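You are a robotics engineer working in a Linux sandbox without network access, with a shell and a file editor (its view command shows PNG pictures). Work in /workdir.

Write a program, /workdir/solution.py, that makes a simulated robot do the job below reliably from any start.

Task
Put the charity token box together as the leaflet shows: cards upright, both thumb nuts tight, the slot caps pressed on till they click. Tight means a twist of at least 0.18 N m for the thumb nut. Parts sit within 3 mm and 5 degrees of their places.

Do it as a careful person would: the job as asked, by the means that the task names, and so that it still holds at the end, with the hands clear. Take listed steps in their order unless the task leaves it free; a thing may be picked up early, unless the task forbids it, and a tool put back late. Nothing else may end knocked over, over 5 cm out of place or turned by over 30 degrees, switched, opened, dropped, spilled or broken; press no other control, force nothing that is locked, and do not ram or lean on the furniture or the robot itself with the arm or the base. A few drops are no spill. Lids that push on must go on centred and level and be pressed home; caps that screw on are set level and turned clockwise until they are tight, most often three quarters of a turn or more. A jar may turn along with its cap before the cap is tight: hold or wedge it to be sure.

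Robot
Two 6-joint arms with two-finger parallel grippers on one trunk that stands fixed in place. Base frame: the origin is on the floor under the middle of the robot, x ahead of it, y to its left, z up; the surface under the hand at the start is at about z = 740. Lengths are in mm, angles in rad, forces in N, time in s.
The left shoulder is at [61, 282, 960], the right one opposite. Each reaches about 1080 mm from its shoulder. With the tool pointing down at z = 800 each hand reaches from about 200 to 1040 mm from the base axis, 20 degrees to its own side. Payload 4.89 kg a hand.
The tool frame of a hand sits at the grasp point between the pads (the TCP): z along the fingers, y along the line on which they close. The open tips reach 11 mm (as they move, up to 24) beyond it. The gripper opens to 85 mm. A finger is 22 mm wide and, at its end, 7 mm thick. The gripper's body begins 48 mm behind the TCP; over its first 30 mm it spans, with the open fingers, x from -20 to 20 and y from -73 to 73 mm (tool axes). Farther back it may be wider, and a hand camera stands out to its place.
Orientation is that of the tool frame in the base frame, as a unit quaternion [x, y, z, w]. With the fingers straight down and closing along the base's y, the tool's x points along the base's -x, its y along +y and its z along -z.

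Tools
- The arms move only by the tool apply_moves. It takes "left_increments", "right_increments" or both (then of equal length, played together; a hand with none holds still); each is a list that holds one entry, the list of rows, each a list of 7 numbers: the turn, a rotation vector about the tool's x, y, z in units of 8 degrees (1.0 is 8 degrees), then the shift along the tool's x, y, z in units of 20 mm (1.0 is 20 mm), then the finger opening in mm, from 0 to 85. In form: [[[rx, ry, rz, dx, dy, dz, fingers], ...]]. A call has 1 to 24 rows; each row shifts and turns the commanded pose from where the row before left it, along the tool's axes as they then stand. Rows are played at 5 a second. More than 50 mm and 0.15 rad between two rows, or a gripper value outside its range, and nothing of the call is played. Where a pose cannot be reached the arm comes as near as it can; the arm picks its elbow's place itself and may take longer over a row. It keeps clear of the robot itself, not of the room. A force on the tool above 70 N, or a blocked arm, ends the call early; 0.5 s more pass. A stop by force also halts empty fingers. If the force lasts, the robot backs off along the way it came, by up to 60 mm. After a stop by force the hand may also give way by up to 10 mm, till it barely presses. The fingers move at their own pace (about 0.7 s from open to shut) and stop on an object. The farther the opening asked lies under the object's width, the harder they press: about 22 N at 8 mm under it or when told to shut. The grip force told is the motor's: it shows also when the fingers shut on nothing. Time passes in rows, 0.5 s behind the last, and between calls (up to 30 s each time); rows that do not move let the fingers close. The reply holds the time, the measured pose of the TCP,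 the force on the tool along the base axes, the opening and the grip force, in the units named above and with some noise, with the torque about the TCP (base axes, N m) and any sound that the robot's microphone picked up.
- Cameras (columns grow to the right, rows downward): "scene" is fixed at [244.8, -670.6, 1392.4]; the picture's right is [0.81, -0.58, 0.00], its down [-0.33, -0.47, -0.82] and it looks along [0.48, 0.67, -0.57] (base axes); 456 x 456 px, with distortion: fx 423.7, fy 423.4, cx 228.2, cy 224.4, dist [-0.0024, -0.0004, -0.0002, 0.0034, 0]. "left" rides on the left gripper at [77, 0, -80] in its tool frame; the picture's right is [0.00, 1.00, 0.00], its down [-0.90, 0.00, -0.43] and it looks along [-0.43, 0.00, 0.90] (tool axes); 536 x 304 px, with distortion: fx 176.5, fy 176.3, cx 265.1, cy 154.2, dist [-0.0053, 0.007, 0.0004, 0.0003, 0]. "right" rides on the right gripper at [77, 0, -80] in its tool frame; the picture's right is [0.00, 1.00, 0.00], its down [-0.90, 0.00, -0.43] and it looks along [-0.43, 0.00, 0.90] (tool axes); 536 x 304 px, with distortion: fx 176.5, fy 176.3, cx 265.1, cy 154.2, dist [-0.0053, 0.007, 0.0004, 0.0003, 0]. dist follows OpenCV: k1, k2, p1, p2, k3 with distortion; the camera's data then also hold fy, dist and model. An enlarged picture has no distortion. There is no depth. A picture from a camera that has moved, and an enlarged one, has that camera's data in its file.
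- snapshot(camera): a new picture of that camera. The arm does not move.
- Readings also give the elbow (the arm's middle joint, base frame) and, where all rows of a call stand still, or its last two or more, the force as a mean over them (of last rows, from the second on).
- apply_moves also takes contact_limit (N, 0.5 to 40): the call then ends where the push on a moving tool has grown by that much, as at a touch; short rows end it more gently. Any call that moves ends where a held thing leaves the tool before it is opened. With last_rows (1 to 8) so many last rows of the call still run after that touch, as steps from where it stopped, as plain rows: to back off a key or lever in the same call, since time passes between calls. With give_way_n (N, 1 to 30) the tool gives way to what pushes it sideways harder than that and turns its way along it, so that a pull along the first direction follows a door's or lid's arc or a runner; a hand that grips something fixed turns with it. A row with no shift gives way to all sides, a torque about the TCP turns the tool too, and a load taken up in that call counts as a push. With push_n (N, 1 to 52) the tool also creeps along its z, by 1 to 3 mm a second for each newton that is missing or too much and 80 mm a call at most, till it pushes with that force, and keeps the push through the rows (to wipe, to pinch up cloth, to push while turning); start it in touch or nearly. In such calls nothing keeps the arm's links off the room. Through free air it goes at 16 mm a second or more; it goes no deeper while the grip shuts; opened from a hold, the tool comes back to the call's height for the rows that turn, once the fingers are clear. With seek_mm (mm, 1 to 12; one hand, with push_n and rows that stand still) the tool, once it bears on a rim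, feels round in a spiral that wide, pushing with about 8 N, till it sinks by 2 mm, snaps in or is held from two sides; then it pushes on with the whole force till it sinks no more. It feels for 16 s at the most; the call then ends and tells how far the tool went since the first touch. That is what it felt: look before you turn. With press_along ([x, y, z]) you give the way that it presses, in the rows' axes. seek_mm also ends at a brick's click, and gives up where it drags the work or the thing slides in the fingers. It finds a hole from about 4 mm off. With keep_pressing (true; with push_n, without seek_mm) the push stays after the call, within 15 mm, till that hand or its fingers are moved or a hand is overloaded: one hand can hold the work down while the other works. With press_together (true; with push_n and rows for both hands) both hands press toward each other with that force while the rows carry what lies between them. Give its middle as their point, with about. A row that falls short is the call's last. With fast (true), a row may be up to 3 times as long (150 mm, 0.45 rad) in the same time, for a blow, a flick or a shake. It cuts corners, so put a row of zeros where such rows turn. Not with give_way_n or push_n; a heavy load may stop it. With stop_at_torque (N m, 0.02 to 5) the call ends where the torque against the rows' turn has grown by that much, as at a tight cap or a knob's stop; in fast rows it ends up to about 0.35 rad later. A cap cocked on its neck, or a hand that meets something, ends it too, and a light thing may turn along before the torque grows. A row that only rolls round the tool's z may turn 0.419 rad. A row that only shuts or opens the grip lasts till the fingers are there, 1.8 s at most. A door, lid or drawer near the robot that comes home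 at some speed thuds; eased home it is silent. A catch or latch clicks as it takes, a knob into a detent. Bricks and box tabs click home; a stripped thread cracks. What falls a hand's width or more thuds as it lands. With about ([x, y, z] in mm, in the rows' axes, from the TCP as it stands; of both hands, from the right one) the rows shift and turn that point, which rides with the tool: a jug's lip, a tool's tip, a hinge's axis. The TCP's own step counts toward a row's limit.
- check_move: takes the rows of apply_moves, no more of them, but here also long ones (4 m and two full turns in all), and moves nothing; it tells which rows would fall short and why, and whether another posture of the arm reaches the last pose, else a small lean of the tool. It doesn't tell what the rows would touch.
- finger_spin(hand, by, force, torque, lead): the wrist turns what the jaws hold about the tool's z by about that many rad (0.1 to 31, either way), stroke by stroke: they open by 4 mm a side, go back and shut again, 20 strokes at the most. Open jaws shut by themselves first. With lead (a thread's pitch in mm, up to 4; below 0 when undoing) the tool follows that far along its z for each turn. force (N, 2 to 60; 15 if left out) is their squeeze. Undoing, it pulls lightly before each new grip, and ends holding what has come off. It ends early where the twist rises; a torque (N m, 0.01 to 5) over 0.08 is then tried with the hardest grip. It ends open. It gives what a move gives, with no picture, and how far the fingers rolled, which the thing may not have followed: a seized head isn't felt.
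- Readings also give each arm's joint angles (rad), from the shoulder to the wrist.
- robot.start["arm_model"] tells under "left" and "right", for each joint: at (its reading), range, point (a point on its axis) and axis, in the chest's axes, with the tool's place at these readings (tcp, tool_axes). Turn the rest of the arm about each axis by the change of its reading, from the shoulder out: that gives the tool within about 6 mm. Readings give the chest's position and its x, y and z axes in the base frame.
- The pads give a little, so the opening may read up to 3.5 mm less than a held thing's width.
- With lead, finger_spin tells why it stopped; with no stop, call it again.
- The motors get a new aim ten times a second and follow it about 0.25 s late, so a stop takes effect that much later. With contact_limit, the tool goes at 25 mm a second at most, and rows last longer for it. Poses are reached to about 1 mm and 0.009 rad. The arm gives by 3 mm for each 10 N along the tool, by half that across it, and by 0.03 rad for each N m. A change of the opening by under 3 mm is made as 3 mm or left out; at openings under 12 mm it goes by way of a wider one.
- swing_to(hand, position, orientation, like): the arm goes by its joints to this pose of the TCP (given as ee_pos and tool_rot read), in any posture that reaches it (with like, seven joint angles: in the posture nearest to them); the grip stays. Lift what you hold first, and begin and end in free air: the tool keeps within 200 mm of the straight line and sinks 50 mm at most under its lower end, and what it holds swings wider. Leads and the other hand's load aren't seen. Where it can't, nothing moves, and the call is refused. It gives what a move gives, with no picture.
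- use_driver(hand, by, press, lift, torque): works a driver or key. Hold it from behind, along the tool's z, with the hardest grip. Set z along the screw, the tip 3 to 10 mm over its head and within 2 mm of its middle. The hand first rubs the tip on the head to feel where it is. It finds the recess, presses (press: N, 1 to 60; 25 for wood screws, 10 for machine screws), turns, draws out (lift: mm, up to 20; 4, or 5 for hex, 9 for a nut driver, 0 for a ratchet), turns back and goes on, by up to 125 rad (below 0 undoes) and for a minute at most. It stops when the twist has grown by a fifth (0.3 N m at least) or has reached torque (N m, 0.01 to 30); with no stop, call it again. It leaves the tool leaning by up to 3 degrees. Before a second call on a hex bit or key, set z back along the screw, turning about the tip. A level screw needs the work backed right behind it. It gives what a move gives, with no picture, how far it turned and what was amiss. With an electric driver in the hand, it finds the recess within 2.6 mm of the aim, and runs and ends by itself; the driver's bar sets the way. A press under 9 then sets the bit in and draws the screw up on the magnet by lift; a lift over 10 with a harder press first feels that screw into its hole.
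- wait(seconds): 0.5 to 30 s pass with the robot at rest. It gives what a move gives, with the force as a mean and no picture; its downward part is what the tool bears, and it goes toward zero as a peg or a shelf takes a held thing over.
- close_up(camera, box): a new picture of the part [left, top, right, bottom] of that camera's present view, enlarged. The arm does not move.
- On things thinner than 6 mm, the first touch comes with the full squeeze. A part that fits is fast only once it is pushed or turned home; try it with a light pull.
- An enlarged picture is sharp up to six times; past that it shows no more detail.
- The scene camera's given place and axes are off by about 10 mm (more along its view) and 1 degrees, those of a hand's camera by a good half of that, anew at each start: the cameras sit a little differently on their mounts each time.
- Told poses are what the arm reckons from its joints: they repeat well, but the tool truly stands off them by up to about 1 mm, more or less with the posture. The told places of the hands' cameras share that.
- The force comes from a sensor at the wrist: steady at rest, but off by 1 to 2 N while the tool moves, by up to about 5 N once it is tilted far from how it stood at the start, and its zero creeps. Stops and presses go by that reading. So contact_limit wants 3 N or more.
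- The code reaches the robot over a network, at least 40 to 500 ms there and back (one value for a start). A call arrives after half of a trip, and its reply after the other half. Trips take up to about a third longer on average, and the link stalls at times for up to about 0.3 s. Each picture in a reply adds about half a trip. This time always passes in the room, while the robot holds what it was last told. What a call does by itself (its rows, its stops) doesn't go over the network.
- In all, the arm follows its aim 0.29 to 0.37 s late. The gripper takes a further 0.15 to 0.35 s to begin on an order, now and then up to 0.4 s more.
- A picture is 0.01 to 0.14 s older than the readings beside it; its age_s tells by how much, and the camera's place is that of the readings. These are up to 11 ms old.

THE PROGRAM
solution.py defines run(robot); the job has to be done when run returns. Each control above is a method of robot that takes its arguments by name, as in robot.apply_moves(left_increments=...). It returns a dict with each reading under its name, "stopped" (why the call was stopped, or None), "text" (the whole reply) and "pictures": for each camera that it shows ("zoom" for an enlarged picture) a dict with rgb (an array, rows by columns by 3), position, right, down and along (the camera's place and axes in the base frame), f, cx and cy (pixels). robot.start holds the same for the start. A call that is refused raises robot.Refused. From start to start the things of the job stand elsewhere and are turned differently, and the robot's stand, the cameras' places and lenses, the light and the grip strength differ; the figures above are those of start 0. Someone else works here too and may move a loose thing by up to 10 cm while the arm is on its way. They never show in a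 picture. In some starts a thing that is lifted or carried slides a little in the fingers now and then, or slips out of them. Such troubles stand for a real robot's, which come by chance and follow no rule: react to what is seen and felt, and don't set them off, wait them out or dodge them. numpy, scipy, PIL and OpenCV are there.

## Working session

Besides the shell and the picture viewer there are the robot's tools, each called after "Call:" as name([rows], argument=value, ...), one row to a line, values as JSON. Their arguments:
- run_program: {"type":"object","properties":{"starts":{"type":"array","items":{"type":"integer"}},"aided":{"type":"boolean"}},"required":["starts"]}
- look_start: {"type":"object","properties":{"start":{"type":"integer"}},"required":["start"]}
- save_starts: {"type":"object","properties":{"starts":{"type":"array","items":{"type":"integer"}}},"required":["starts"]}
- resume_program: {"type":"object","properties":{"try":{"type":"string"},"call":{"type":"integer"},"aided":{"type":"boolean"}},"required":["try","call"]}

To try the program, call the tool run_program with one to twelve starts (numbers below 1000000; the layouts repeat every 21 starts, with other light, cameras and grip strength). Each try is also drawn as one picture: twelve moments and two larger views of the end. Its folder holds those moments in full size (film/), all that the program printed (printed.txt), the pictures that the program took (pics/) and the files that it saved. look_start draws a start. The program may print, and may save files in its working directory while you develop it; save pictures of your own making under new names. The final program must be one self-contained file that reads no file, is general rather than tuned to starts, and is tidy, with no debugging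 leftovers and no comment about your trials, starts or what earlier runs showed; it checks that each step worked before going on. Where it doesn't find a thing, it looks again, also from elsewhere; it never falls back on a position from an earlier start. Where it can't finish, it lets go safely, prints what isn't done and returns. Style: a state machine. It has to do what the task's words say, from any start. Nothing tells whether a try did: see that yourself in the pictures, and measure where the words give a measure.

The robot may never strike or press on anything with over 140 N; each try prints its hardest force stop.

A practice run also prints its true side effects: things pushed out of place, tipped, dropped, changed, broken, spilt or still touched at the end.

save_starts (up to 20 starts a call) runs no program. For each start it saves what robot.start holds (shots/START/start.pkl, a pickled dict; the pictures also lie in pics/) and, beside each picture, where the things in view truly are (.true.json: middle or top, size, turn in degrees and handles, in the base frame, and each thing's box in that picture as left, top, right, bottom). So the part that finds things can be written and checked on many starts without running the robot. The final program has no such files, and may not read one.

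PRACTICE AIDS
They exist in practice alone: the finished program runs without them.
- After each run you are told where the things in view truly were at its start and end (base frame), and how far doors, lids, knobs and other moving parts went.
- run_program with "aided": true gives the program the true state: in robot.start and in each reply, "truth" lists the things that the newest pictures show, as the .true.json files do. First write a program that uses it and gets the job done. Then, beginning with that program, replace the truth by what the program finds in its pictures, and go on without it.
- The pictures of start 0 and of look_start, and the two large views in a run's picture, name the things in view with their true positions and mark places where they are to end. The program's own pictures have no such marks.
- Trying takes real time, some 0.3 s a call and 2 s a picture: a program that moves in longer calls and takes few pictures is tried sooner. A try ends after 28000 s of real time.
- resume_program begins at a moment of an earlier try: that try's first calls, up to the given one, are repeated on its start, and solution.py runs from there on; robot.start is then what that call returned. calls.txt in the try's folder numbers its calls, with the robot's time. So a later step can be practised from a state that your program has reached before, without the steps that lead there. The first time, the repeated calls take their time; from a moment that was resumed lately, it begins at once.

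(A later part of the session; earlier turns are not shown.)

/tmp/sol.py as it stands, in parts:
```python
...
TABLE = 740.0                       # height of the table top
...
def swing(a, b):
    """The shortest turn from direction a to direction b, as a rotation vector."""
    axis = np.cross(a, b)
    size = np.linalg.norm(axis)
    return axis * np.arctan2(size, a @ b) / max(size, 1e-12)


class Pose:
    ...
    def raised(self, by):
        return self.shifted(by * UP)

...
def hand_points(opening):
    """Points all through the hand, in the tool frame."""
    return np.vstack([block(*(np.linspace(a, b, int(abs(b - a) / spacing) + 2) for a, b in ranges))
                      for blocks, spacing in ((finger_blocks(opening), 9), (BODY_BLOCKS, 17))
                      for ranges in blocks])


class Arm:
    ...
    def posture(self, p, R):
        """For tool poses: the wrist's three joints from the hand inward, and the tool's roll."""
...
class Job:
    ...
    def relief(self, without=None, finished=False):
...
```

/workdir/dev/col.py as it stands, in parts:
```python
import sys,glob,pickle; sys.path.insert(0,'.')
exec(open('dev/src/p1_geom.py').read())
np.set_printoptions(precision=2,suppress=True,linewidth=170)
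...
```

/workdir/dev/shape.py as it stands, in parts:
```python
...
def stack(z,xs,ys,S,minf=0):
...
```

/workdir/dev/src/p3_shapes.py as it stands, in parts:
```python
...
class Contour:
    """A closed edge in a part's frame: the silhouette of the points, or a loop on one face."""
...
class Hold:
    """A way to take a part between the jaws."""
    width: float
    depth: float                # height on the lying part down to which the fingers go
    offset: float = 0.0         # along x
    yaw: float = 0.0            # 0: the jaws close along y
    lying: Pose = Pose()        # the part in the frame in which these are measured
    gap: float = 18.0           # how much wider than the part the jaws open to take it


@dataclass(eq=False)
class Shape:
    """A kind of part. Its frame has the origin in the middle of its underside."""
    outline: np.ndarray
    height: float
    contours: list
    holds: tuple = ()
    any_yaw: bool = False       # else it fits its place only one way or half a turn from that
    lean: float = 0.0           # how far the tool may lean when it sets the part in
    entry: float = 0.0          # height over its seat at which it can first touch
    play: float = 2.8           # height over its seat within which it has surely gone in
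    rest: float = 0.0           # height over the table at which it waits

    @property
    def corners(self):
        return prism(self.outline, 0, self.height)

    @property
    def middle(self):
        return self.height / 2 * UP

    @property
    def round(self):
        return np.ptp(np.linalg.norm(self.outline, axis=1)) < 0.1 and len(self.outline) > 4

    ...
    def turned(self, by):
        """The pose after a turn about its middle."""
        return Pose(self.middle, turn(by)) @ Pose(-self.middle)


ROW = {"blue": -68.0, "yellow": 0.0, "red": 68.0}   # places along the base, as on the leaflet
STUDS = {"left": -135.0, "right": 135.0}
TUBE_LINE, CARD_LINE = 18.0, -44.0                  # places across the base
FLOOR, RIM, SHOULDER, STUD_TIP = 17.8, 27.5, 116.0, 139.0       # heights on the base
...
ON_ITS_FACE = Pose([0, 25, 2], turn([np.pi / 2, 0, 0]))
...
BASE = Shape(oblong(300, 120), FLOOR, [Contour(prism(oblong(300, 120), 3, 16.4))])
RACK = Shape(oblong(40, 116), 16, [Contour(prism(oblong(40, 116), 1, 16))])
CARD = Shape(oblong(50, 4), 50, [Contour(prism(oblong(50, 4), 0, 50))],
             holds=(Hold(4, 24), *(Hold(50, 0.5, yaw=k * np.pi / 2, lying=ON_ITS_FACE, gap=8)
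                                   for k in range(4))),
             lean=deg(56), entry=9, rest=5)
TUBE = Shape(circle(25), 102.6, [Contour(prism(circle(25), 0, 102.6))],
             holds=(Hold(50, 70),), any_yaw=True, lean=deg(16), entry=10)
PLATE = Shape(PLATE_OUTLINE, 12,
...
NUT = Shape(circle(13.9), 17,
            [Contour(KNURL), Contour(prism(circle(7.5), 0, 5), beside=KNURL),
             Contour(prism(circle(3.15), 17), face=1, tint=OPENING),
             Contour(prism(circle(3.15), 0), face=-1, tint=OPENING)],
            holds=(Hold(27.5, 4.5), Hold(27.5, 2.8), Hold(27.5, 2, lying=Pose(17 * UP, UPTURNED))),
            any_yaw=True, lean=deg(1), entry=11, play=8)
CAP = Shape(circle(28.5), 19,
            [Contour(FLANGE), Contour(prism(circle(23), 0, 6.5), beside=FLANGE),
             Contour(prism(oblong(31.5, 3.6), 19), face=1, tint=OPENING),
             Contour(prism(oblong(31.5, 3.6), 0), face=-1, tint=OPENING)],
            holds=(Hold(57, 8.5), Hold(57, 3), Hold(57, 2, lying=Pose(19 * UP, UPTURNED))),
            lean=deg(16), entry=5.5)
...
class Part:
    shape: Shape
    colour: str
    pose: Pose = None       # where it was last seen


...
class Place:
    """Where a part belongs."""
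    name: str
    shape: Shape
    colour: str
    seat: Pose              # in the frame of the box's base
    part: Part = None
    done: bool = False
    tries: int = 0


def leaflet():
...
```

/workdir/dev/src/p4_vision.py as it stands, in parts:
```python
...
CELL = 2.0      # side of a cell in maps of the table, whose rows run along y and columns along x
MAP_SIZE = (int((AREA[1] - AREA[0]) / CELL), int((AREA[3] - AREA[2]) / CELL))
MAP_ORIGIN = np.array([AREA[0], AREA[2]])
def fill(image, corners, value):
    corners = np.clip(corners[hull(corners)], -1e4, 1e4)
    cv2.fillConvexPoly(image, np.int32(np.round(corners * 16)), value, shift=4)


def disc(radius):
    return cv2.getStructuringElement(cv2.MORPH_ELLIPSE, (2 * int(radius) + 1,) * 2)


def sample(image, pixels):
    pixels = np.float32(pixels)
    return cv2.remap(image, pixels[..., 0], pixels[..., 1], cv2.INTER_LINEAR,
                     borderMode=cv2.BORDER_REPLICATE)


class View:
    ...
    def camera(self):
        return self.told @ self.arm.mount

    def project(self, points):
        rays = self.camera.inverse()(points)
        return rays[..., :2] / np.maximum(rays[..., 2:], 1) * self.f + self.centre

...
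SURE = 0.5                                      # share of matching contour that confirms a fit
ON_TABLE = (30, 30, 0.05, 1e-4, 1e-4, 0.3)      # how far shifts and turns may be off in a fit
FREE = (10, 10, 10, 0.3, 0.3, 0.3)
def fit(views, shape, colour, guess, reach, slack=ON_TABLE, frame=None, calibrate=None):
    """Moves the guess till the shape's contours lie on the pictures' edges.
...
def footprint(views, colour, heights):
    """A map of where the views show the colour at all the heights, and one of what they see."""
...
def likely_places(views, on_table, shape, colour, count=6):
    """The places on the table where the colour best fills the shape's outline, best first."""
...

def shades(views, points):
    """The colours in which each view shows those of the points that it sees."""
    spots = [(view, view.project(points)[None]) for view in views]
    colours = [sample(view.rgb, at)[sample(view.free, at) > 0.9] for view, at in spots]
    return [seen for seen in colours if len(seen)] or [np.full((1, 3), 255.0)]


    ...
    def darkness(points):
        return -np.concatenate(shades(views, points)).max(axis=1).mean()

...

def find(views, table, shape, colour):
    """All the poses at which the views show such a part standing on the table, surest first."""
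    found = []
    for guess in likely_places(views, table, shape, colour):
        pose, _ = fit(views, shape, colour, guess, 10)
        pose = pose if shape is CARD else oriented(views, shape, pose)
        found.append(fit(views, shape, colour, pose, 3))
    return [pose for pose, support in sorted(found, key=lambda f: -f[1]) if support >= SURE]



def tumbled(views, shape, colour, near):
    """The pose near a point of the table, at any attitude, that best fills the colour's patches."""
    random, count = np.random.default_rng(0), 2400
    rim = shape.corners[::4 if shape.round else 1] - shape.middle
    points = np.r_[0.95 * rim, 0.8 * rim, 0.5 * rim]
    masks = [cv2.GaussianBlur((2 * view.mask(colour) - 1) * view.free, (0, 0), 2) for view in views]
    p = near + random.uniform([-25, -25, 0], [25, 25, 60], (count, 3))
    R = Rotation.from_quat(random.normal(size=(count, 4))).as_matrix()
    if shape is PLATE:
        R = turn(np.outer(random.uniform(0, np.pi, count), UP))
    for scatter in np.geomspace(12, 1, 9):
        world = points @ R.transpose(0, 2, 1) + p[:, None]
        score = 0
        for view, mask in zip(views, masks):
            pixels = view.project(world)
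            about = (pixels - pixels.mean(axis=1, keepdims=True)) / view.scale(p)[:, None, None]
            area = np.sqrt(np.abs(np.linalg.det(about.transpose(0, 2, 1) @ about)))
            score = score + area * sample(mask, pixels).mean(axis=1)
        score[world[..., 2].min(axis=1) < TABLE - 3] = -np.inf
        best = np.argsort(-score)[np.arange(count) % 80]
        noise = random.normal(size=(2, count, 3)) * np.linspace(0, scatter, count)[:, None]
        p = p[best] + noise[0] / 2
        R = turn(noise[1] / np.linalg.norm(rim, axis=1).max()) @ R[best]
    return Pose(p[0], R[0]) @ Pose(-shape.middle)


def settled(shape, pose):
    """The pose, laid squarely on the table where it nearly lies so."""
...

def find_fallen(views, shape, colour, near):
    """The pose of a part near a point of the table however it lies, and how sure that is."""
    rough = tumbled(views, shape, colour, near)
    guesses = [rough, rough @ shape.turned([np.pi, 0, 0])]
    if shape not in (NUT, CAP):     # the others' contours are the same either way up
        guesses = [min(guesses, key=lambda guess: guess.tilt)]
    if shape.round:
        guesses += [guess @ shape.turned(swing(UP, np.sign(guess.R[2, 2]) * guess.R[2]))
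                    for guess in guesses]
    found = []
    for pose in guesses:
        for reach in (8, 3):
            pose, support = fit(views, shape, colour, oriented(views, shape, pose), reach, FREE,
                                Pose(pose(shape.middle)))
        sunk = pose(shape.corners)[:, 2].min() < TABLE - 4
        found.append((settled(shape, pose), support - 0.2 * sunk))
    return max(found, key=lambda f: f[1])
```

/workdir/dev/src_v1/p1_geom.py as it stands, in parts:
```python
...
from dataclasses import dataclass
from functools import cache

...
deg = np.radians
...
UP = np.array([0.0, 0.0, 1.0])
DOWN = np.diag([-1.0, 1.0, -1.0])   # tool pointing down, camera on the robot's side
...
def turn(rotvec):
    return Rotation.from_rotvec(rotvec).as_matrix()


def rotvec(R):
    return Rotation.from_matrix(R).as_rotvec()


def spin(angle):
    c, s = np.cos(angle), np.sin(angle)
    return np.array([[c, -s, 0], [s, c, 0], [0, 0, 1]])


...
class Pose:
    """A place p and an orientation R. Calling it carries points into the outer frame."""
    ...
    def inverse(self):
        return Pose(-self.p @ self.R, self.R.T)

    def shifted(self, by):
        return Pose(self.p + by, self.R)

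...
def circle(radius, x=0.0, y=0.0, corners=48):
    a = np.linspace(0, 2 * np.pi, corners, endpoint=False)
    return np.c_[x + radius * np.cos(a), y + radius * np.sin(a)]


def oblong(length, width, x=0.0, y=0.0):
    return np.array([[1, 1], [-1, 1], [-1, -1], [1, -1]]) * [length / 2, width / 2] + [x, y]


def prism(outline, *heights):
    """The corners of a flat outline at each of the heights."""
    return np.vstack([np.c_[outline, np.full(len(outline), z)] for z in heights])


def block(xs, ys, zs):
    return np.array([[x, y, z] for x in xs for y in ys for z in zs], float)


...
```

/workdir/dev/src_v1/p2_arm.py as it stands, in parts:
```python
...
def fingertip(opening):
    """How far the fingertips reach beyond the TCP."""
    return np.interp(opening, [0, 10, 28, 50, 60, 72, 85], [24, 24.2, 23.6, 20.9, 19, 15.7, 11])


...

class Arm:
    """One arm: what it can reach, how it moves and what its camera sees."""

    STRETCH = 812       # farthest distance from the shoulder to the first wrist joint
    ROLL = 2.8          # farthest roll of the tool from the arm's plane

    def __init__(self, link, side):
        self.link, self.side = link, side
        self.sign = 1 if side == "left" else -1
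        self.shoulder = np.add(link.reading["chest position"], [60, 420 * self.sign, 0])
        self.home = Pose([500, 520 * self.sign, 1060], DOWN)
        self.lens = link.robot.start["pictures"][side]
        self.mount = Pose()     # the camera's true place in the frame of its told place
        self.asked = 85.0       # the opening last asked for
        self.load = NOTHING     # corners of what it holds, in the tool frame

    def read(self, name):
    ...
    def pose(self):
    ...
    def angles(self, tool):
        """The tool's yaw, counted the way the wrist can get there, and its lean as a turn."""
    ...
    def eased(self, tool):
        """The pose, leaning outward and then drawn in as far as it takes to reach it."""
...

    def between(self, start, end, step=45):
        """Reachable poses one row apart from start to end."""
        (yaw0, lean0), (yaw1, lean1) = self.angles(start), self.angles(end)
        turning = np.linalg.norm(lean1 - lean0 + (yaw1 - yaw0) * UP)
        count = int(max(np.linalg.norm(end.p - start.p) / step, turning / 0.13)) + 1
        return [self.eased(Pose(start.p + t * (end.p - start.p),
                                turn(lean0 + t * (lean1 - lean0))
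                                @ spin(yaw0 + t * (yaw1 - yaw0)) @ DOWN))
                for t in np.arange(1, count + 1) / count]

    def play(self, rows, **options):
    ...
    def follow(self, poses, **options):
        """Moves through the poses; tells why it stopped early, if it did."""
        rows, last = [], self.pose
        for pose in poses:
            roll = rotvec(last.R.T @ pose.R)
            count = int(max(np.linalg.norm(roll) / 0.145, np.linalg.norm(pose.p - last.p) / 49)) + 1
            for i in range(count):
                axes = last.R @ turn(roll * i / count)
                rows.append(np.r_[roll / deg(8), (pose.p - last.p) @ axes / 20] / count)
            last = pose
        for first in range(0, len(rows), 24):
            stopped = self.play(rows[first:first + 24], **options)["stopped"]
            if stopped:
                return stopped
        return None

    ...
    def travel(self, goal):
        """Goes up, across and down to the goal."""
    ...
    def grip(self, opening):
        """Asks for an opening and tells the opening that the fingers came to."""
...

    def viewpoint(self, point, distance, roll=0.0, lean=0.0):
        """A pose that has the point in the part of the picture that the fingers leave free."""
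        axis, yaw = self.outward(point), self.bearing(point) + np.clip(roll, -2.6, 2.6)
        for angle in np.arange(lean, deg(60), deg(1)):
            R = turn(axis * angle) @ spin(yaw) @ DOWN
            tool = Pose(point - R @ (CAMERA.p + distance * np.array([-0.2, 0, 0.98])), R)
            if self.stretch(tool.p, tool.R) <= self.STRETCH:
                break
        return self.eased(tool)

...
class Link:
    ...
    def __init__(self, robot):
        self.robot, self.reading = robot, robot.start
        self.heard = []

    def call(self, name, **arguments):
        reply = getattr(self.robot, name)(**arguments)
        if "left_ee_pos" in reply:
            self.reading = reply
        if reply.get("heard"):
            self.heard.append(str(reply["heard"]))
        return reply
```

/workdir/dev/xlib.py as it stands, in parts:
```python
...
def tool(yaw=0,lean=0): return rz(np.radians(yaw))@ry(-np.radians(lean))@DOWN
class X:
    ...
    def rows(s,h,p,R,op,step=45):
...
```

```bash
cd /workdir/dev/src && python3 - <<'P'
import re
def sub(f,a,b):
    s=open(f).read(); assert s.count(a)==1,(f,a,s.count(a)); open(f,'w').write(s.replace(a,b))

# ---------------- p2
sub('p2_arm.py','''class Arm:
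    """One arm: what''','''def backed_off(tool, corners, gap=15):
    """The tool, drawn up in the plane of its jaws till its tips are that far past the corners."""
    way = UP - tool.R[2, 1] * tool.R[:, 1]
    way /= np.linalg.norm(way)
    tips = tool(block([-11, 11], [0], [fingertip(0)]))
    return tool.shifted(way * (gap + max(25, np.max(corners @ way) - np.min(tips @ way))))


class Arm:
    """One arm: what''')
sub('p2_arm.py','Pose([500, 520 * self.sign, 1060], DOWN)','Pose([500, 520 * self.sign, 1060], spin(deg(-15) * self.sign) @ DOWN)')
sub('p2_arm.py','# corners of what it holds','# points of what it holds')
sub('p2_arm.py','''    def between(self, start, end, step=45):
        """Reachable poses one row apart from start to end."""
        (yaw0, lean0), (yaw1, lean1) = self.angles(start), self.angles(end)
        turning = np.linalg.norm(lean1 - lean0 + (yaw1 - yaw0) * UP)
        count = int(max(np.linalg.norm(end.p - start.p) / step, turning / 0.13)) + 1
        return [self.eased(Pose(start.p + t * (end.p - start.p),
''','''    def between(self, start, end, step=45, bow=0.0):
        """Reachable poses one row apart from start to end, bowed aside by a share of the way."""
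        (yaw0, lean0), (yaw1, lean1) = self.angles(start), self.angles(end)
        way, turning = end.p - start.p, np.linalg.norm(lean1 - lean0 + (yaw1 - yaw0) * UP)
        count = int(max(np.linalg.norm(way) * np.hypot(1, 2.2 * bow) / step, turning / 0.13)) + 1
        return [self.eased(Pose(start.p + t * way + bow * np.sin(np.pi * t) * np.cross(way, UP),
''')
sub('p2_arm.py','''            count = int(max(np.linalg.norm(roll) / 0.145, np.linalg.norm(pose.p - last.p) / 49)) + 1
            for i in range(count):
                axes = last.R @ turn(roll * i / count)
                rows.append(np.r_[roll / deg(8), (pose.p - last.p) @ axes / 20] / count)''','''            count = int(max(np.linalg.norm(roll) / 0.145, np.linalg.norm(way) / 49)) + 1
            for i in range(count):
                axes = last.R @ turn(roll * i / count)
                rows.append(np.r_[roll / deg(8), way @ axes / 20] / count)''')
sub('p2_arm.py','roll = rotvec(last.R.T @ pose.R)','roll, way = rotvec(last.R.T @ pose.R), pose.p - last.p')
sub('p2_arm.py','''    def viewpoint(self, point, distance, roll=0.0, lean=0.0):''','''    def push(self, force, rows, **options):
        """Pushes straight down."""
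        down = [float(v) for v in -self.pose.R[2]]
        self.play(np.zeros((rows, 6)), push_n=force, press_along=down, **options)

    def park(self):
        if np.linalg.norm(self.pose.p - self.home.p) > 10:
            self.travel(self.home)
            self.grip(0)

    def viewpoint(self, point, distance, roll, slant):''')
sub('p2_arm.py','''        for angle in np.arange(lean, deg(60), deg(1)):
            R = turn(axis * angle) @ spin(yaw) @ DOWN''','''        for angle in deg(np.arange(60)):
            R = turn(axis * angle) @ spin(yaw) @ turn([0, -slant, 0]) @ DOWN''')
sub('p2_arm.py','''        self.heard = []
''','''        self.heard = ""
''')
sub('p2_arm.py','''        if reply.get("heard"):
            self.heard.append(str(reply["heard"]))
''','''        self.heard += str(reply.get("heard") or "")
''')

# ---------------- p3
sub('p3_shapes.py','''    @property
    def middle(self):
        return self.height / 2 * UP
''','''    @cached_property
    def points(self):
        """Points all through the part."""
        rim = np.vstack([np.linspace(a, b, int(np.linalg.norm(b - a) / 15) + 1, endpoint=False)
                         for a, b in zip(self.outline, np.roll(self.outline, 1, axis=0))])
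        return prism(np.r_[rim, rim / 2], 0, self.height / 2, self.height)

    @property
    def middle(self):
        return self.height / 2 * UP
''')
sub('p1_geom.py','from functools import cache','from functools import cache, cached_property')
sub('p3_shapes.py','''    rest: float = 0.0           # height over the table at which it waits
''','''    rest: float = 0.0           # height over the table at which it waits
    sure: float = 0.6           # share of its contours that has to match for a fit to count
''')
sub('p3_shapes.py','''RACK = Shape(''','''SOCKETS = Shape(BASE.outline, FLOOR, BASE.contours + [
    Contour(prism(circle(25.8, x, TUBE_LINE), RIM), face=1, tint=(-1.2, -1.2, -1.2))
    for x in ROW.values()])
BASE_SOLIDS = ([BASE.corners]
               + [prism(circle(30, x, TUBE_LINE), RIM) for x in ROW.values()]
               + [prism(oblong(60, 14, x, CARD_LINE), RIM) for x in ROW.values()]
               + [prism(circle(7, x, TUBE_LINE), STUD_TIP) for x in STUDS.values()])
RACK = Shape(''')
sub('p3_shapes.py','any_yaw=True, lean=deg(16), entry=10)','any_yaw=True, lean=deg(16), entry=10, sure=0.45)')
sub('p3_shapes.py','''    pose: Pose = None       # where it was last seen
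''','''    pose: Pose = None       # None while it is lost

    @property
    def middle(self):
        return self.pose(self.shape.middle)

    @property
    def corners(self):
        return self.pose(self.shape.corners)

    def is_like(self, other):
        return (self.shape, self.colour) == (other.shape, other.colour)
''')
sub('p3_shapes.py','''    done: bool = False
    tries: int = 0
''','''    done: bool = False
    fault: str = "is not in its place"
    tries: int = 0
''')

# ---------------- p4
s=open('p4_vision.py').read()
a=s.index('def shades('); b=s.index('def find(')
s=s[:a]+'''def darkness(view, pose, points):
    """How dark the view is at points of a part, summed over those that it sees."""
    at = view.project(pose(points))[None]
    return np.sum(sample(view.free, at) * (255 - sample(view.rgb, at).max(axis=-1)))


def print_on_top(view, pose):
    """How much more print a card shows where its text should be than where it should be blank."""
    sight = pose.inverse()(view.camera.p)
    facing = sight[1] / np.linalg.norm(sight)
    lines = block(range(-17, 18), [2 * np.sign(facing)], [24, 26, 28, 37, 39, 41, *range(7, 18, 2)])
    at = view.project(pose(lines)).reshape(35, 12, 2)
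    steps = np.abs(np.diff(np.log(sample(view.rgb, at) + 6), axis=0)).sum(axis=-1)
    ink = np.sum(steps * sample(view.free, at)[1:], axis=0)
    return abs(facing) * (ink[:6].sum() - ink[6:].sum())


def oriented(views, shape, pose):
    """The pose, turned so that the shape's slots or print lie where the pictures show them."""
    if shape is CAP:
        slot = block(range(-14, 15, 2), [0], [CAP.height * (pose.R[2, 2] > 0)])
        rating, turns = partial(darkness, points=slot), np.outer(deg(range(0, 180, 4)), UP)
    elif shape is BASE:
        slots = block([x + d for x in ROW.values() for d in range(-20, 21, 4)], [CARD_LINE], [25])
        rating, turns = partial(darkness, points=slots), [0 * UP, np.pi * UP]
    elif shape is CARD:
        rating, turns = print_on_top, np.outer(range(4), [0, np.pi / 2, 0])
    else:
        return pose
    return max((pose @ shape.turned(by) for by in turns),
               key=lambda turned: sum(rating(view, turned) for view in views))


'''+s[b:]
open('p4_vision.py','w').write(s)
sub('p1_geom.py','cache, cached_property','cache, cached_property, partial')
P
grep -n "SURE" *.py
```

```text
p4_vision.py:138:SURE = 0.5                                      # share of matching contour that confirms a fit
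p4_vision.py:291:    return [pose for pose, support in sorted(found, key=lambda f: -f[1]) if support >= SURE]
p6_job.py:58:            if support >= SURE:
p6_job.py:60:            (seen if support >= SURE else missed).append(part)
p6_job.py:221:        if support < SURE:
```

```bash
cd /workdir/dev/src && cat > ../ed.py <<'P'
def sub(f,a,b):
    f='/workdir/dev/src/'+f if not f.startswith('/') else f
    s=open(f).read(); assert s.count(a)==1,(f,a,s.count(a)); open(f,'w').write(s.replace(a,b))
def cut(f,a,b,new):
    "replace from marker a up to (not including) marker b"
    f='/workdir/dev/src/'+f if not f.startswith('/') else f
    s=open(f).read(); i=s.index(a); j=s.index(b,i) if b else len(s); open(f,'w').write(s[:i]+new+s[j:])
P
cd ..; python3 - <<'P'
from ed import *
sub('p3_shapes.py','''    sure: float = 0.6           # share of its contours that has to match for a fit to count
''','')
sub('p3_shapes.py',', sure=0.45)',')')
cut('p4_vision.py','def darkness(','def tumbled(','''def darkness(views, pose, points):
    """How dark the views are where they see these points of a part."""
    spots = [(view, view.project(pose(points))[None]) for view in views]
    return -np.average([sample(view.rgb, at).max(axis=-1) for view, at in spots],
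                       weights=[sample(view.free, at) + 1e-6 for view, at in spots])


def print_on_top(views, pose):
    """How much more print a card shows where its text should be than where it should be blank."""
    heights, ink = [24, 26, 28, 37, 39, 41, *range(7, 18, 2)], 0
    for view in views:
        sight = pose.inverse()(view.camera.p)
        facing = sight[1] / np.linalg.norm(sight)
        lines = block(range(-17, 18), [2 * np.sign(facing)], heights).reshape(35, -1, 3)
        at = view.project(pose(lines))
        steps = np.abs(np.diff(np.log(sample(view.rgb, at) + 6), axis=0)).sum(axis=-1)
        ink += abs(facing) * np.sum(steps * sample(view.free, at)[1:], axis=0)
    return ink[:6].sum() - ink[6:].sum()


def oriented(views, shape, pose):
    """The pose, turned so that the shape's slots or print lie where the pictures show them."""
    if shape is CAP:
        slot = block(range(-14, 15, 2), [0], [CAP.height * (pose.R[2, 2] > 0)])
        rating, turns = partial(darkness, points=slot), np.outer(deg(range(0, 180, 4)), UP)
    elif shape is BASE:
        slots = block(np.add.outer([*ROW.values()], range(-20, 21, 4)).flat, [CARD_LINE], [RIM - 2])
        rating, turns = partial(darkness, points=slots), [0 * UP, np.pi * UP]
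    elif shape is CARD:
        rating, turns = print_on_top, np.outer(range(4), [0, np.pi / 2, 0])
    else:
        return pose
    return max((pose @ shape.turned(by) for by in turns), key=partial(rating, views))


def find(views, table, shape, colour):
    """All the poses at which the views show such a part standing on the table, surest first."""
    found = []
    for guess in likely_places(views, table, shape, colour):
        pose, _ = fit(views, shape, colour, guess, 10)
        pose = pose if shape is CARD else oriented(views, shape, pose)
        found.append(fit(views, shape, colour, pose, 3))
    return [pose for pose, support in sorted(found, key=lambda f: -f[1]) if support >= SURE]


def refit(views, part, reach):
    """The part's pose and its support, where it has at most been pushed a little."""
    endless = part.shape.any_yaw and abs(part.pose.R[2, 2]) > 0.9
    return fit(views, part.shape, part.colour, part.pose, reach,
               (*ON_TABLE[:5], 1e-4 if endless else 0.3), Pose(part.middle))


def patches(views, where, part, level):
    """The patches of the part's colour over a level: their places and the share of its size."""
    hits = footprint(views, part.colour, [level + 10])[0] * where
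    labels, count = ndimage.label(cv2.morphologyEx(np.uint8(hits > 0.25), cv2.MORPH_OPEN, disc(1)))
    numbers = range(1, count + 1)
    size = 0.7 * part.shape.height * np.ptp(part.shape.outline) / CELL ** 2
    return [(np.r_[MAP_ORIGIN + CELL * np.flip(middle), level], area / size)
            for middle, area in zip(ndimage.center_of_mass(hits ** 3, labels, numbers),
                                    ndimage.sum(hits ** 2, labels, numbers)) if area > 0.1 * size]


''')
cut('p4_vision.py','def find_fallen(',None,'''def find_fallen(views, table, shape, colour, near):
    """The pose of a part near a point however it lies, and its support."""
    guesses = find(views, table, shape, colour)[:1]
    for seed in range(2):
        rough = tumbled(views, shape, colour, near, seed)
        ways = [rough, rough @ shape.turned([np.pi, 0, 0])]
        if shape not in (NUT, CAP):     # the others' contours are the same either way up
            ways = [min(ways, key=lambda way: way.tilt)]
        if shape.round:
            ways += [way @ shape.turned(swing(UP, np.sign(way.R[2, 2]) * way.R[2])) for way in ways]
        guesses += ways
    found = []
    for pose in guesses:
        for reach in (8, 3):
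            pose, support = fit(views, shape, colour, oriented(views, shape, pose), reach, FREE,
                                Pose(pose(shape.middle)))
        sunk = pose(shape.corners)[:, 2].min() < TABLE - 4
        found.append((settled(shape, pose), support - 0.2 * sunk))
    return max(found, key=lambda f: f[1])

''')
sub('p4_vision.py','''def tumbled(views, shape, colour, near):
    """The pose near a point of the table, at any attitude, that best fills the colour's patches."""
    random, count = np.random.default_rng(0), 2400''','''def tumbled(views, shape, colour, near, seed):
    """The pose near a point, at any attitude, that best fills the colour's patches."""
    random, count = np.random.default_rng(seed), 2400''')
P
cat > src/p5_plan.py <<'P'

# ---------------------------------------------------------------------------------- planning

LEANS = deg(np.arange(-55, 56, 5))      # of the tool on a part, about its closing axis
MOST_LEAN = deg(63)                     # of the tool from straight down


def cells(points):
    """Row and column in the maps of the table for points."""
    index = np.int32(np.round((points[..., :2] - MAP_ORIGIN) / CELL))
    return np.clip(index[..., 1], 0, MAP_SIZE[1] - 1), np.clip(index[..., 0], 0, MAP_SIZE[0] - 1)


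class Relief:
    """How high things stand on the table, and how near to them an arm would come."""

    MARGINS = ((14, 4.0), (8, 8.0), (4, 25.0), (2, np.inf))     # a gap, the cost of having less

    def __init__(self, table, ground, solids):
        self.table, self.heights = table, ground.copy()
        for corners in sorted(solids, key=lambda c: c[:, 2].max()):
            fill(self.heights, (corners[:, :2] - MAP_ORIGIN) / CELL, corners[:, 2].max())
        self.widened = cache(lambda gap: cv2.dilate(self.heights, disc(gap / CELL)))

    def headroom(self, points, gap):
        """How far the points are above all that is within the gap beside them."""
        return np.min(points[..., 2] - self.widened(gap)[cells(points)], axis=-1)

    def wrist_headroom(self, arm, p, R):
        joints = arm.posture(p, R)[0]
        chain = [*joints, joints[2] + 0.3 * (arm.shoulder - joints[2])]
        return self.headroom(np.stack([a + t * (b - a) for a, b in zip(chain, chain[1:])
                                       for t in np.linspace(0, 1, 7)], axis=-2), 46) - 48

    def hand_cost(self, points):
        return sum(np.where(self.headroom(points, gap) < min(gap - 2, 2), cost, 0)
                   for gap, cost in self.MARGINS)

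    def free_spots(self, shape, lying):
        """Poses on bare table with room for the part lying so, the roomiest and nearest first."""
        room = CELL * ndimage.distance_transform_edt(self.table & (self.heights <= TABLE))
        middles = block(range(600, 900, 20), range(-440, 560, 20), [TABLE])
        distances = np.hypot(middles[:, 0] - 600, 0.6 * middles[:, 1])
        spots = []
        for yaw in range(0, 360 if lying.tilt else 1 if shape.round else 180, 30):
            pose = Pose(-lying(shape.corners)[:, 2].min() * UP, spin(deg(yaw))) @ lying
            gaps = room[cells(pose(shape.points) + middles[:, None])].min(axis=1)
            costs = np.where(gaps >= 22, distances - 4 * np.minimum(gaps, 60), np.inf)
            while np.isfinite(costs.min()):
                middle = middles[costs.argmin()]
                spots.append((costs.min(), pose.shifted(middle)))
                costs[np.linalg.norm(middles - middle, axis=1) < 45] = np.inf
        return [pose for _, pose in sorted(spots, key=lambda spot: spot[0])]

    def low_route(self, arm, goal):
        """Poses that take a load to the goal close over the table, round or over what is tall."""
        start, body = arm.pose, np.r_[hand_points(round(arm.read("opening"))), arm.load]
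        inland = cv2.erode(np.uint8(self.table), disc(50 / CELL))
        routes = []
        for bow in (0, 0.1, -0.1, 0.2, -0.2, 0.35, -0.35, 0.5, -0.5):
            tools = [start] + arm.between(start, goal, 20, bow)
            apart = np.maximum(abs(np.subtract.outer(*[range(len(tools))] * 2)) - 1, 0)
            for _ in range(2):      # a change of height may change the lean
                needed = [tool.p[2] + 25 - min(self.headroom(tool(body), 14),
                                               self.wrist_headroom(arm, tool.p, tool.R) + 10)
                          for tool in tools]
                needed[-1] = max(needed[-1], goal.p[2])
                ramps = np.max(needed - 30 * apart, axis=1)
                heights = np.minimum(np.maximum.accumulate(ramps),
                                     np.maximum.accumulate(ramps[::-1])[::-1])
                tools = [arm.eased(tool.raised(z - tool.p[2])) for tool, z in zip(tools, heights)]
            cost = sum(tool(arm.load)[:, 2].min() - TABLE + 40 + 200 * (not inland[cells(tool.p)])
                       + 100 * (arm.stretch(tool.p, tool.R) > arm.STRETCH - 3) for tool in tools)
            routes.append((cost, tools))
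        tools = min(routes, key=lambda route: route[0])[1]
        return arm.between(start, tools[0], 15) + tools[1:] + arm.between(tools[-1], goal, 20)


@cache
def grips(shape, hold):
    """Tool poses in the part's frame as p and R by lean and yaw, and what each lean costs."""
    height = hold.lying(shape.corners)[:, 2].max()
    frames = [Pose(R=spin(2 * np.pi * k / shape.yaws)) @ hold.lying.inverse()
              @ Pose([hold.offset, 0, 0], spin(hold.yaw)) for k in range(shape.yaws)]
    poses, costs = [], []
    for lean in LEANS:
        tip = hold.depth + 11 * abs(np.sin(lean))
        covered = np.clip(height - tip, 0, 35 * np.cos(lean))
        R = turn([0, -lean, 0]) @ DOWN
        tool = Pose([covered / 2 * np.tan(lean), 0, tip] - fingertip(hold.width) * R[:, 2], R)
        poses.append([frame @ tool for frame in frames])
        costs.append([3 * max(0, 10 - covered) + abs(hold.offset)])
    return (np.array([[pose.p for pose in row] for row in poses]),
            np.array([[pose.R for pose in row] for row in poses]), np.array(costs))


def lean_of(R):
    return np.arccos(np.clip(-R[..., 2, 2], -1, 1))


@dataclass
class Plan:
    cost: float
    arm: Arm
    part: Part
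    hold: Hold
    grip: Pose      # the tool in the part's frame
    turn: Pose      # the part in the frame of its goal, by its symmetry
    goal: Pose
    place: Place    # None where the part only goes to a free spot


class Planner:
    """Chooses the arm and the grip that take a part from where it is to a goal."""

    def __init__(self, arms, relief, part, failed=()):
        self.arms, self.relief, self.part, self.failed = arms, relief, part, failed
        picks = {(arm, hold): self.costs(arm, hold, part.pose, hold.gap, 12)
                 for arm in arms for hold in part.shape.holds}
        self.picks = {way: costs for way, costs in picks.items() if np.isfinite(costs).any()}

    def costs(self, arm, hold, pose, gap, lift):
        """What it costs the arm to have each of the grips on the part there; inf where it can't."""
        p, R, _ = grips(self.part.shape, hold)
        p, R = pose(p), pose.R @ R
        stretch = np.maximum(arm.stretch(p, R), arm.stretch(p + lift * UP, R))
        roll, lean = abs(arm.posture(p, R)[1]), lean_of(R)
        wrist = self.relief.wrist_headroom(arm, p, R)
        costs = (np.degrees(lean) / 2 + roll + np.maximum(20 - wrist, 0) / 2
                 + stretch / 200 + np.maximum(stretch - arm.STRETCH + 12, 0) / 3)
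        for tool in self.failed:
            costs += 40 * ((np.linalg.norm(p - tool.p, axis=-1) < 20)
                           & (np.linalg.norm(R - tool.R, axis=(-2, -1)) < 0.5))
        able = (stretch <= arm.STRETCH) & (roll <= arm.ROLL) & (lean <= MOST_LEAN) & (wrist >= 0)
        fingers = hand_points(hold.width)
        hand = np.r_[hand_points(hold.width + gap), fingers[fingers[:, 2] > 0]]
        costs[able] += self.relief.hand_cost(hand @ R[able].transpose(0, 2, 1) + p[able][:, None])
        return np.where(able, costs, np.inf)

    def towards(self, goal, place=None):
        """The cheapest plan that takes the part straight to the goal, if there is any."""
        shape, best = self.part.shape, None
        for (arm, hold), pick in self.picks.items():
            p, R, weakness = grips(shape, hold)
            leave = self.costs(arm, hold, goal, hold.parting, 12 + shape.entry * bool(place))
            if place:
                leave[lean_of(R) > shape.lean] = np.inf
            for k in range(0, shape.yaws, 1 if shape.any_yaw or not place else shape.yaws // 2):
                total = pick + weakness + np.roll(leave, -k, axis=1)
                at = np.unravel_index(np.argmin(total), total.shape)
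                if total[at] < (best.cost if best else np.inf):
                    best = Plan(total[at], arm, self.part, hold, Pose(p[at], R[at]),
                                Pose(R=spin(2 * np.pi * k / shape.yaws)), goal, place)
        return best

    def relay(self, goal, place):
        """A plan to a free spot from which the goal can be reached, or to tip up what is upturned."""
        shape, colour = self.part.shape, self.part.colour
        upturned = shape in (NUT, CAP) and self.part.pose.tilt > deg(100)
        attitudes = [ON_ITS_FACE] if shape is CARD else [
            shape.turned([0, deg(tilt), 0]) for tilt in ((0, 75, 90) if upturned else (0,))]
        for lying in attitudes if self.picks else []:
            for spot in self.relief.free_spots(shape, lying)[:100]:
                plan = self.towards(spot)
                if plan and (upturned and lying.tilt or Planner(
                        self.arms, self.relief, Part(shape, colour, spot @ plan.turn)
                ).towards(goal, place)):
                    return plan
        return None

P
python3 - <<'P'
from ed import *
sub('p3_shapes.py','''    gap: float = 18.0           # how much wider than the part the jaws open to take it
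''','''    gap: float = 18.0           # how much wider than the part the jaws open to take it
    parting: float = 10.0       # and to leave it
''')
sub('p3_shapes.py','''             holds=(Hold(4, 24), *(Hold(50, 0.5, yaw=k * np.pi / 2, lying=ON_ITS_FACE, gap=8)
                                   for k in range(4))),''','''             holds=(Hold(4, 24), *(Hold(50, 0.5, 0, k * np.pi / 2, ON_ITS_FACE, gap=8, parting=6)
                                   for k in range(4))),''')
P
```

```text
(no output)
```

```bash
cd /workdir; for f in runs/01[567]*/log.txt; do echo "## $f"; awk '/^== /{on=($0~/thumb/)} on' $f | grep -E "^==|\[insert|fit (NUT|PLATE).* (8[5-9]|9[0-9])[0-9.]* *\] d|contact_limit.* (89|9[01])[0-9.]*\] F|seek" | cut -c1-170 | awk '/^==/{if(n>1)print buf; buf=$0; n=0; next} /\[insert/{n++} {buf=buf"\n"$0} END{if(n>1)print buf}' | head -24; done
```

```text
## runs/015_start25/log.txt
== left thumb nut from [668.28 -40.41 740.  ] left lean 0 w 27.5 cost 19 cpu 0.6
    fit PLATE white #185 sup=0.76 at=[808.37 -32.78 856.  ] d=[ 0.54 -0.19 -0.  ] r=[ 0.    0.   -0.04] TRUE-est=[-0.4 -0.2  0. ] yaw0.4 tilt0
  [insert] #186 t=309.6
    fit NUT black #187 sup=1.00 at=[805.75 102.64 896.56] d=[ 1.08 -0.05 -1.36] r=[0.03 0.92 0.01] TRUE-est=[ 1.1 -0.6 -1.1] yaw-0.0 tilt0
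    fit PLATE white #187 sup=0.81 at=[808.66 -32.71 856.  ] d=[0.29 0.07 0.  ] r=[ 0.   0.  -0.1] TRUE-est=[-0.7 -0.3  0. ] yaw0.5 tilt0
    #190 apply_moves t=314.0 ['contact_limit'] p=[808.0, 102.7, 905.0] F=[-0.1, 0.1, 0.1] T=[0.04, 0.11, -0.01] op=28.1 stopped in row 4 (left hand): TOUCH
  [insert] #191 t=314.9
    fit NUT black #192 sup=1.00 at=[807.29 102.99 890.93] d=[ 0.62  0.45 -0.2 ] r=[-0.    0.62  0.01] TRUE-est=[ 0.7  0.  -1.4] yaw-0.0 tilt1
    fit PLATE white #192 sup=0.75 at=[808.56 -32.58 856.  ] d=[-0.09  0.13  0.  ] r=[0.   0.   0.04] TRUE-est=[-0.6 -0.4  0. ] yaw0.5 tilt0
    #195 apply_moves t=318.9 ['contact_limit'] p=[807.2, 102.2, 904.9] F=[0.0, 0.5, 0.4] T=[-0.06, 0.11, 0.0] op=28.1 stopped in row 4 (left hand): TOUCH
  [insert] #196 t=319.8
    fit NUT black #197 sup=1.00 at=[807.84 102.13 890.73] d=[-0.38 -0.29 -0.09] r=[ 0.02  0.16 -0.02] TRUE-est=[ 1.1 -0.1 -1.2] yaw-0.0 tilt1
    fit PLATE white #197 sup=0.68 at=[808.9  -32.57 856.  ] d=[0.33 0.01 0.  ] r=[ 0.    0.   -0.01] TRUE-est=[-0.9 -0.4  0. ] yaw0.5 tilt0
    #200 apply_moves t=323.7 ['contact_limit'] p=[808.4, 102.7, 905.9] F=[-0.2, 0.9, 0.4] T=[-0.1, 0.05, -0.02] op=28.1 stopped in row 4 (left hand): TOUCH
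  [insert] #201 t=324.6
    fit NUT black #202 sup=1.00 at=[807.05 102.51 890.33] d=[ 0.18 -0.07 -0.1 ] r=[ 0.   -0.23  0.01] TRUE-est=[ 0.9 -0.5 -0.8] yaw-0.0 tilt1
    fit PLATE white #202 sup=0.67 at=[808.63 -32.5  856.  ] d=[-0.27  0.07 -0.  ] r=[0.  0.  0.1] TRUE-est=[-0.6 -0.5  0. ] yaw0.4 tilt0
    #205 apply_moves t=328.4 ['contact_limit'] p=[808.4, 102.5, 905.6] F=[0.0, 0.4, 0.7] T=[-0.03, 0.07, -0.01] op=28.1 stopped in row 4 (left hand): TOUCH
  [insert] #206 t=329.4
    fit NUT black #207 sup=1.00 at=[806.95 102.44 891.02] d=[-0.47  0.11  0.42] r=[0.02 0.14 0.  ] TRUE-est=[ 1.  -0.4 -1.5] yaw-0.0 tilt1
    fit PLATE white #207 sup=0.73 at=[808.88 -32.6  856.  ] d=[ 0.25 -0.1   0.  ] r=[0.   0.   0.02] TRUE-est=[-0.9 -0.4  0. ] yaw0.4 tilt0
    #210 apply_moves t=333.5 ['contact_limit'] p=[807.4, 102.9, 905.1] F=[0.5, 0.3, -0.1] T=[-0.01, 0.09, -0.02] op=28.1 stopped in row 4 (left hand): TOUCH
  [insert] #211 t=334.4
    fit NUT black #212 sup=1.00 at=[807.08 102.94 890.6 ] d=[-0.1   0.13  0.02] r=[ 0.    0.24 -0.  ] TRUE-est=[ 0.8  0.1 -1.1] yaw-0.0 tilt1
## runs/016_start25/log.txt
## runs/016_start26/log.txt
## runs/017_start0/log.txt
## runs/017_start1/log.txt
## runs/017_start10/log.txt
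## runs/017_start11/log.txt
## runs/017_start2/log.txt
## runs/017_start3/log.txt
## runs/017_start4/log.txt
## runs/017_start5/log.txt
## runs/017_start6/log.txt
## runs/017_start7/log.txt
## runs/017_start8/log.txt
## runs/017_start9/log.txt
```

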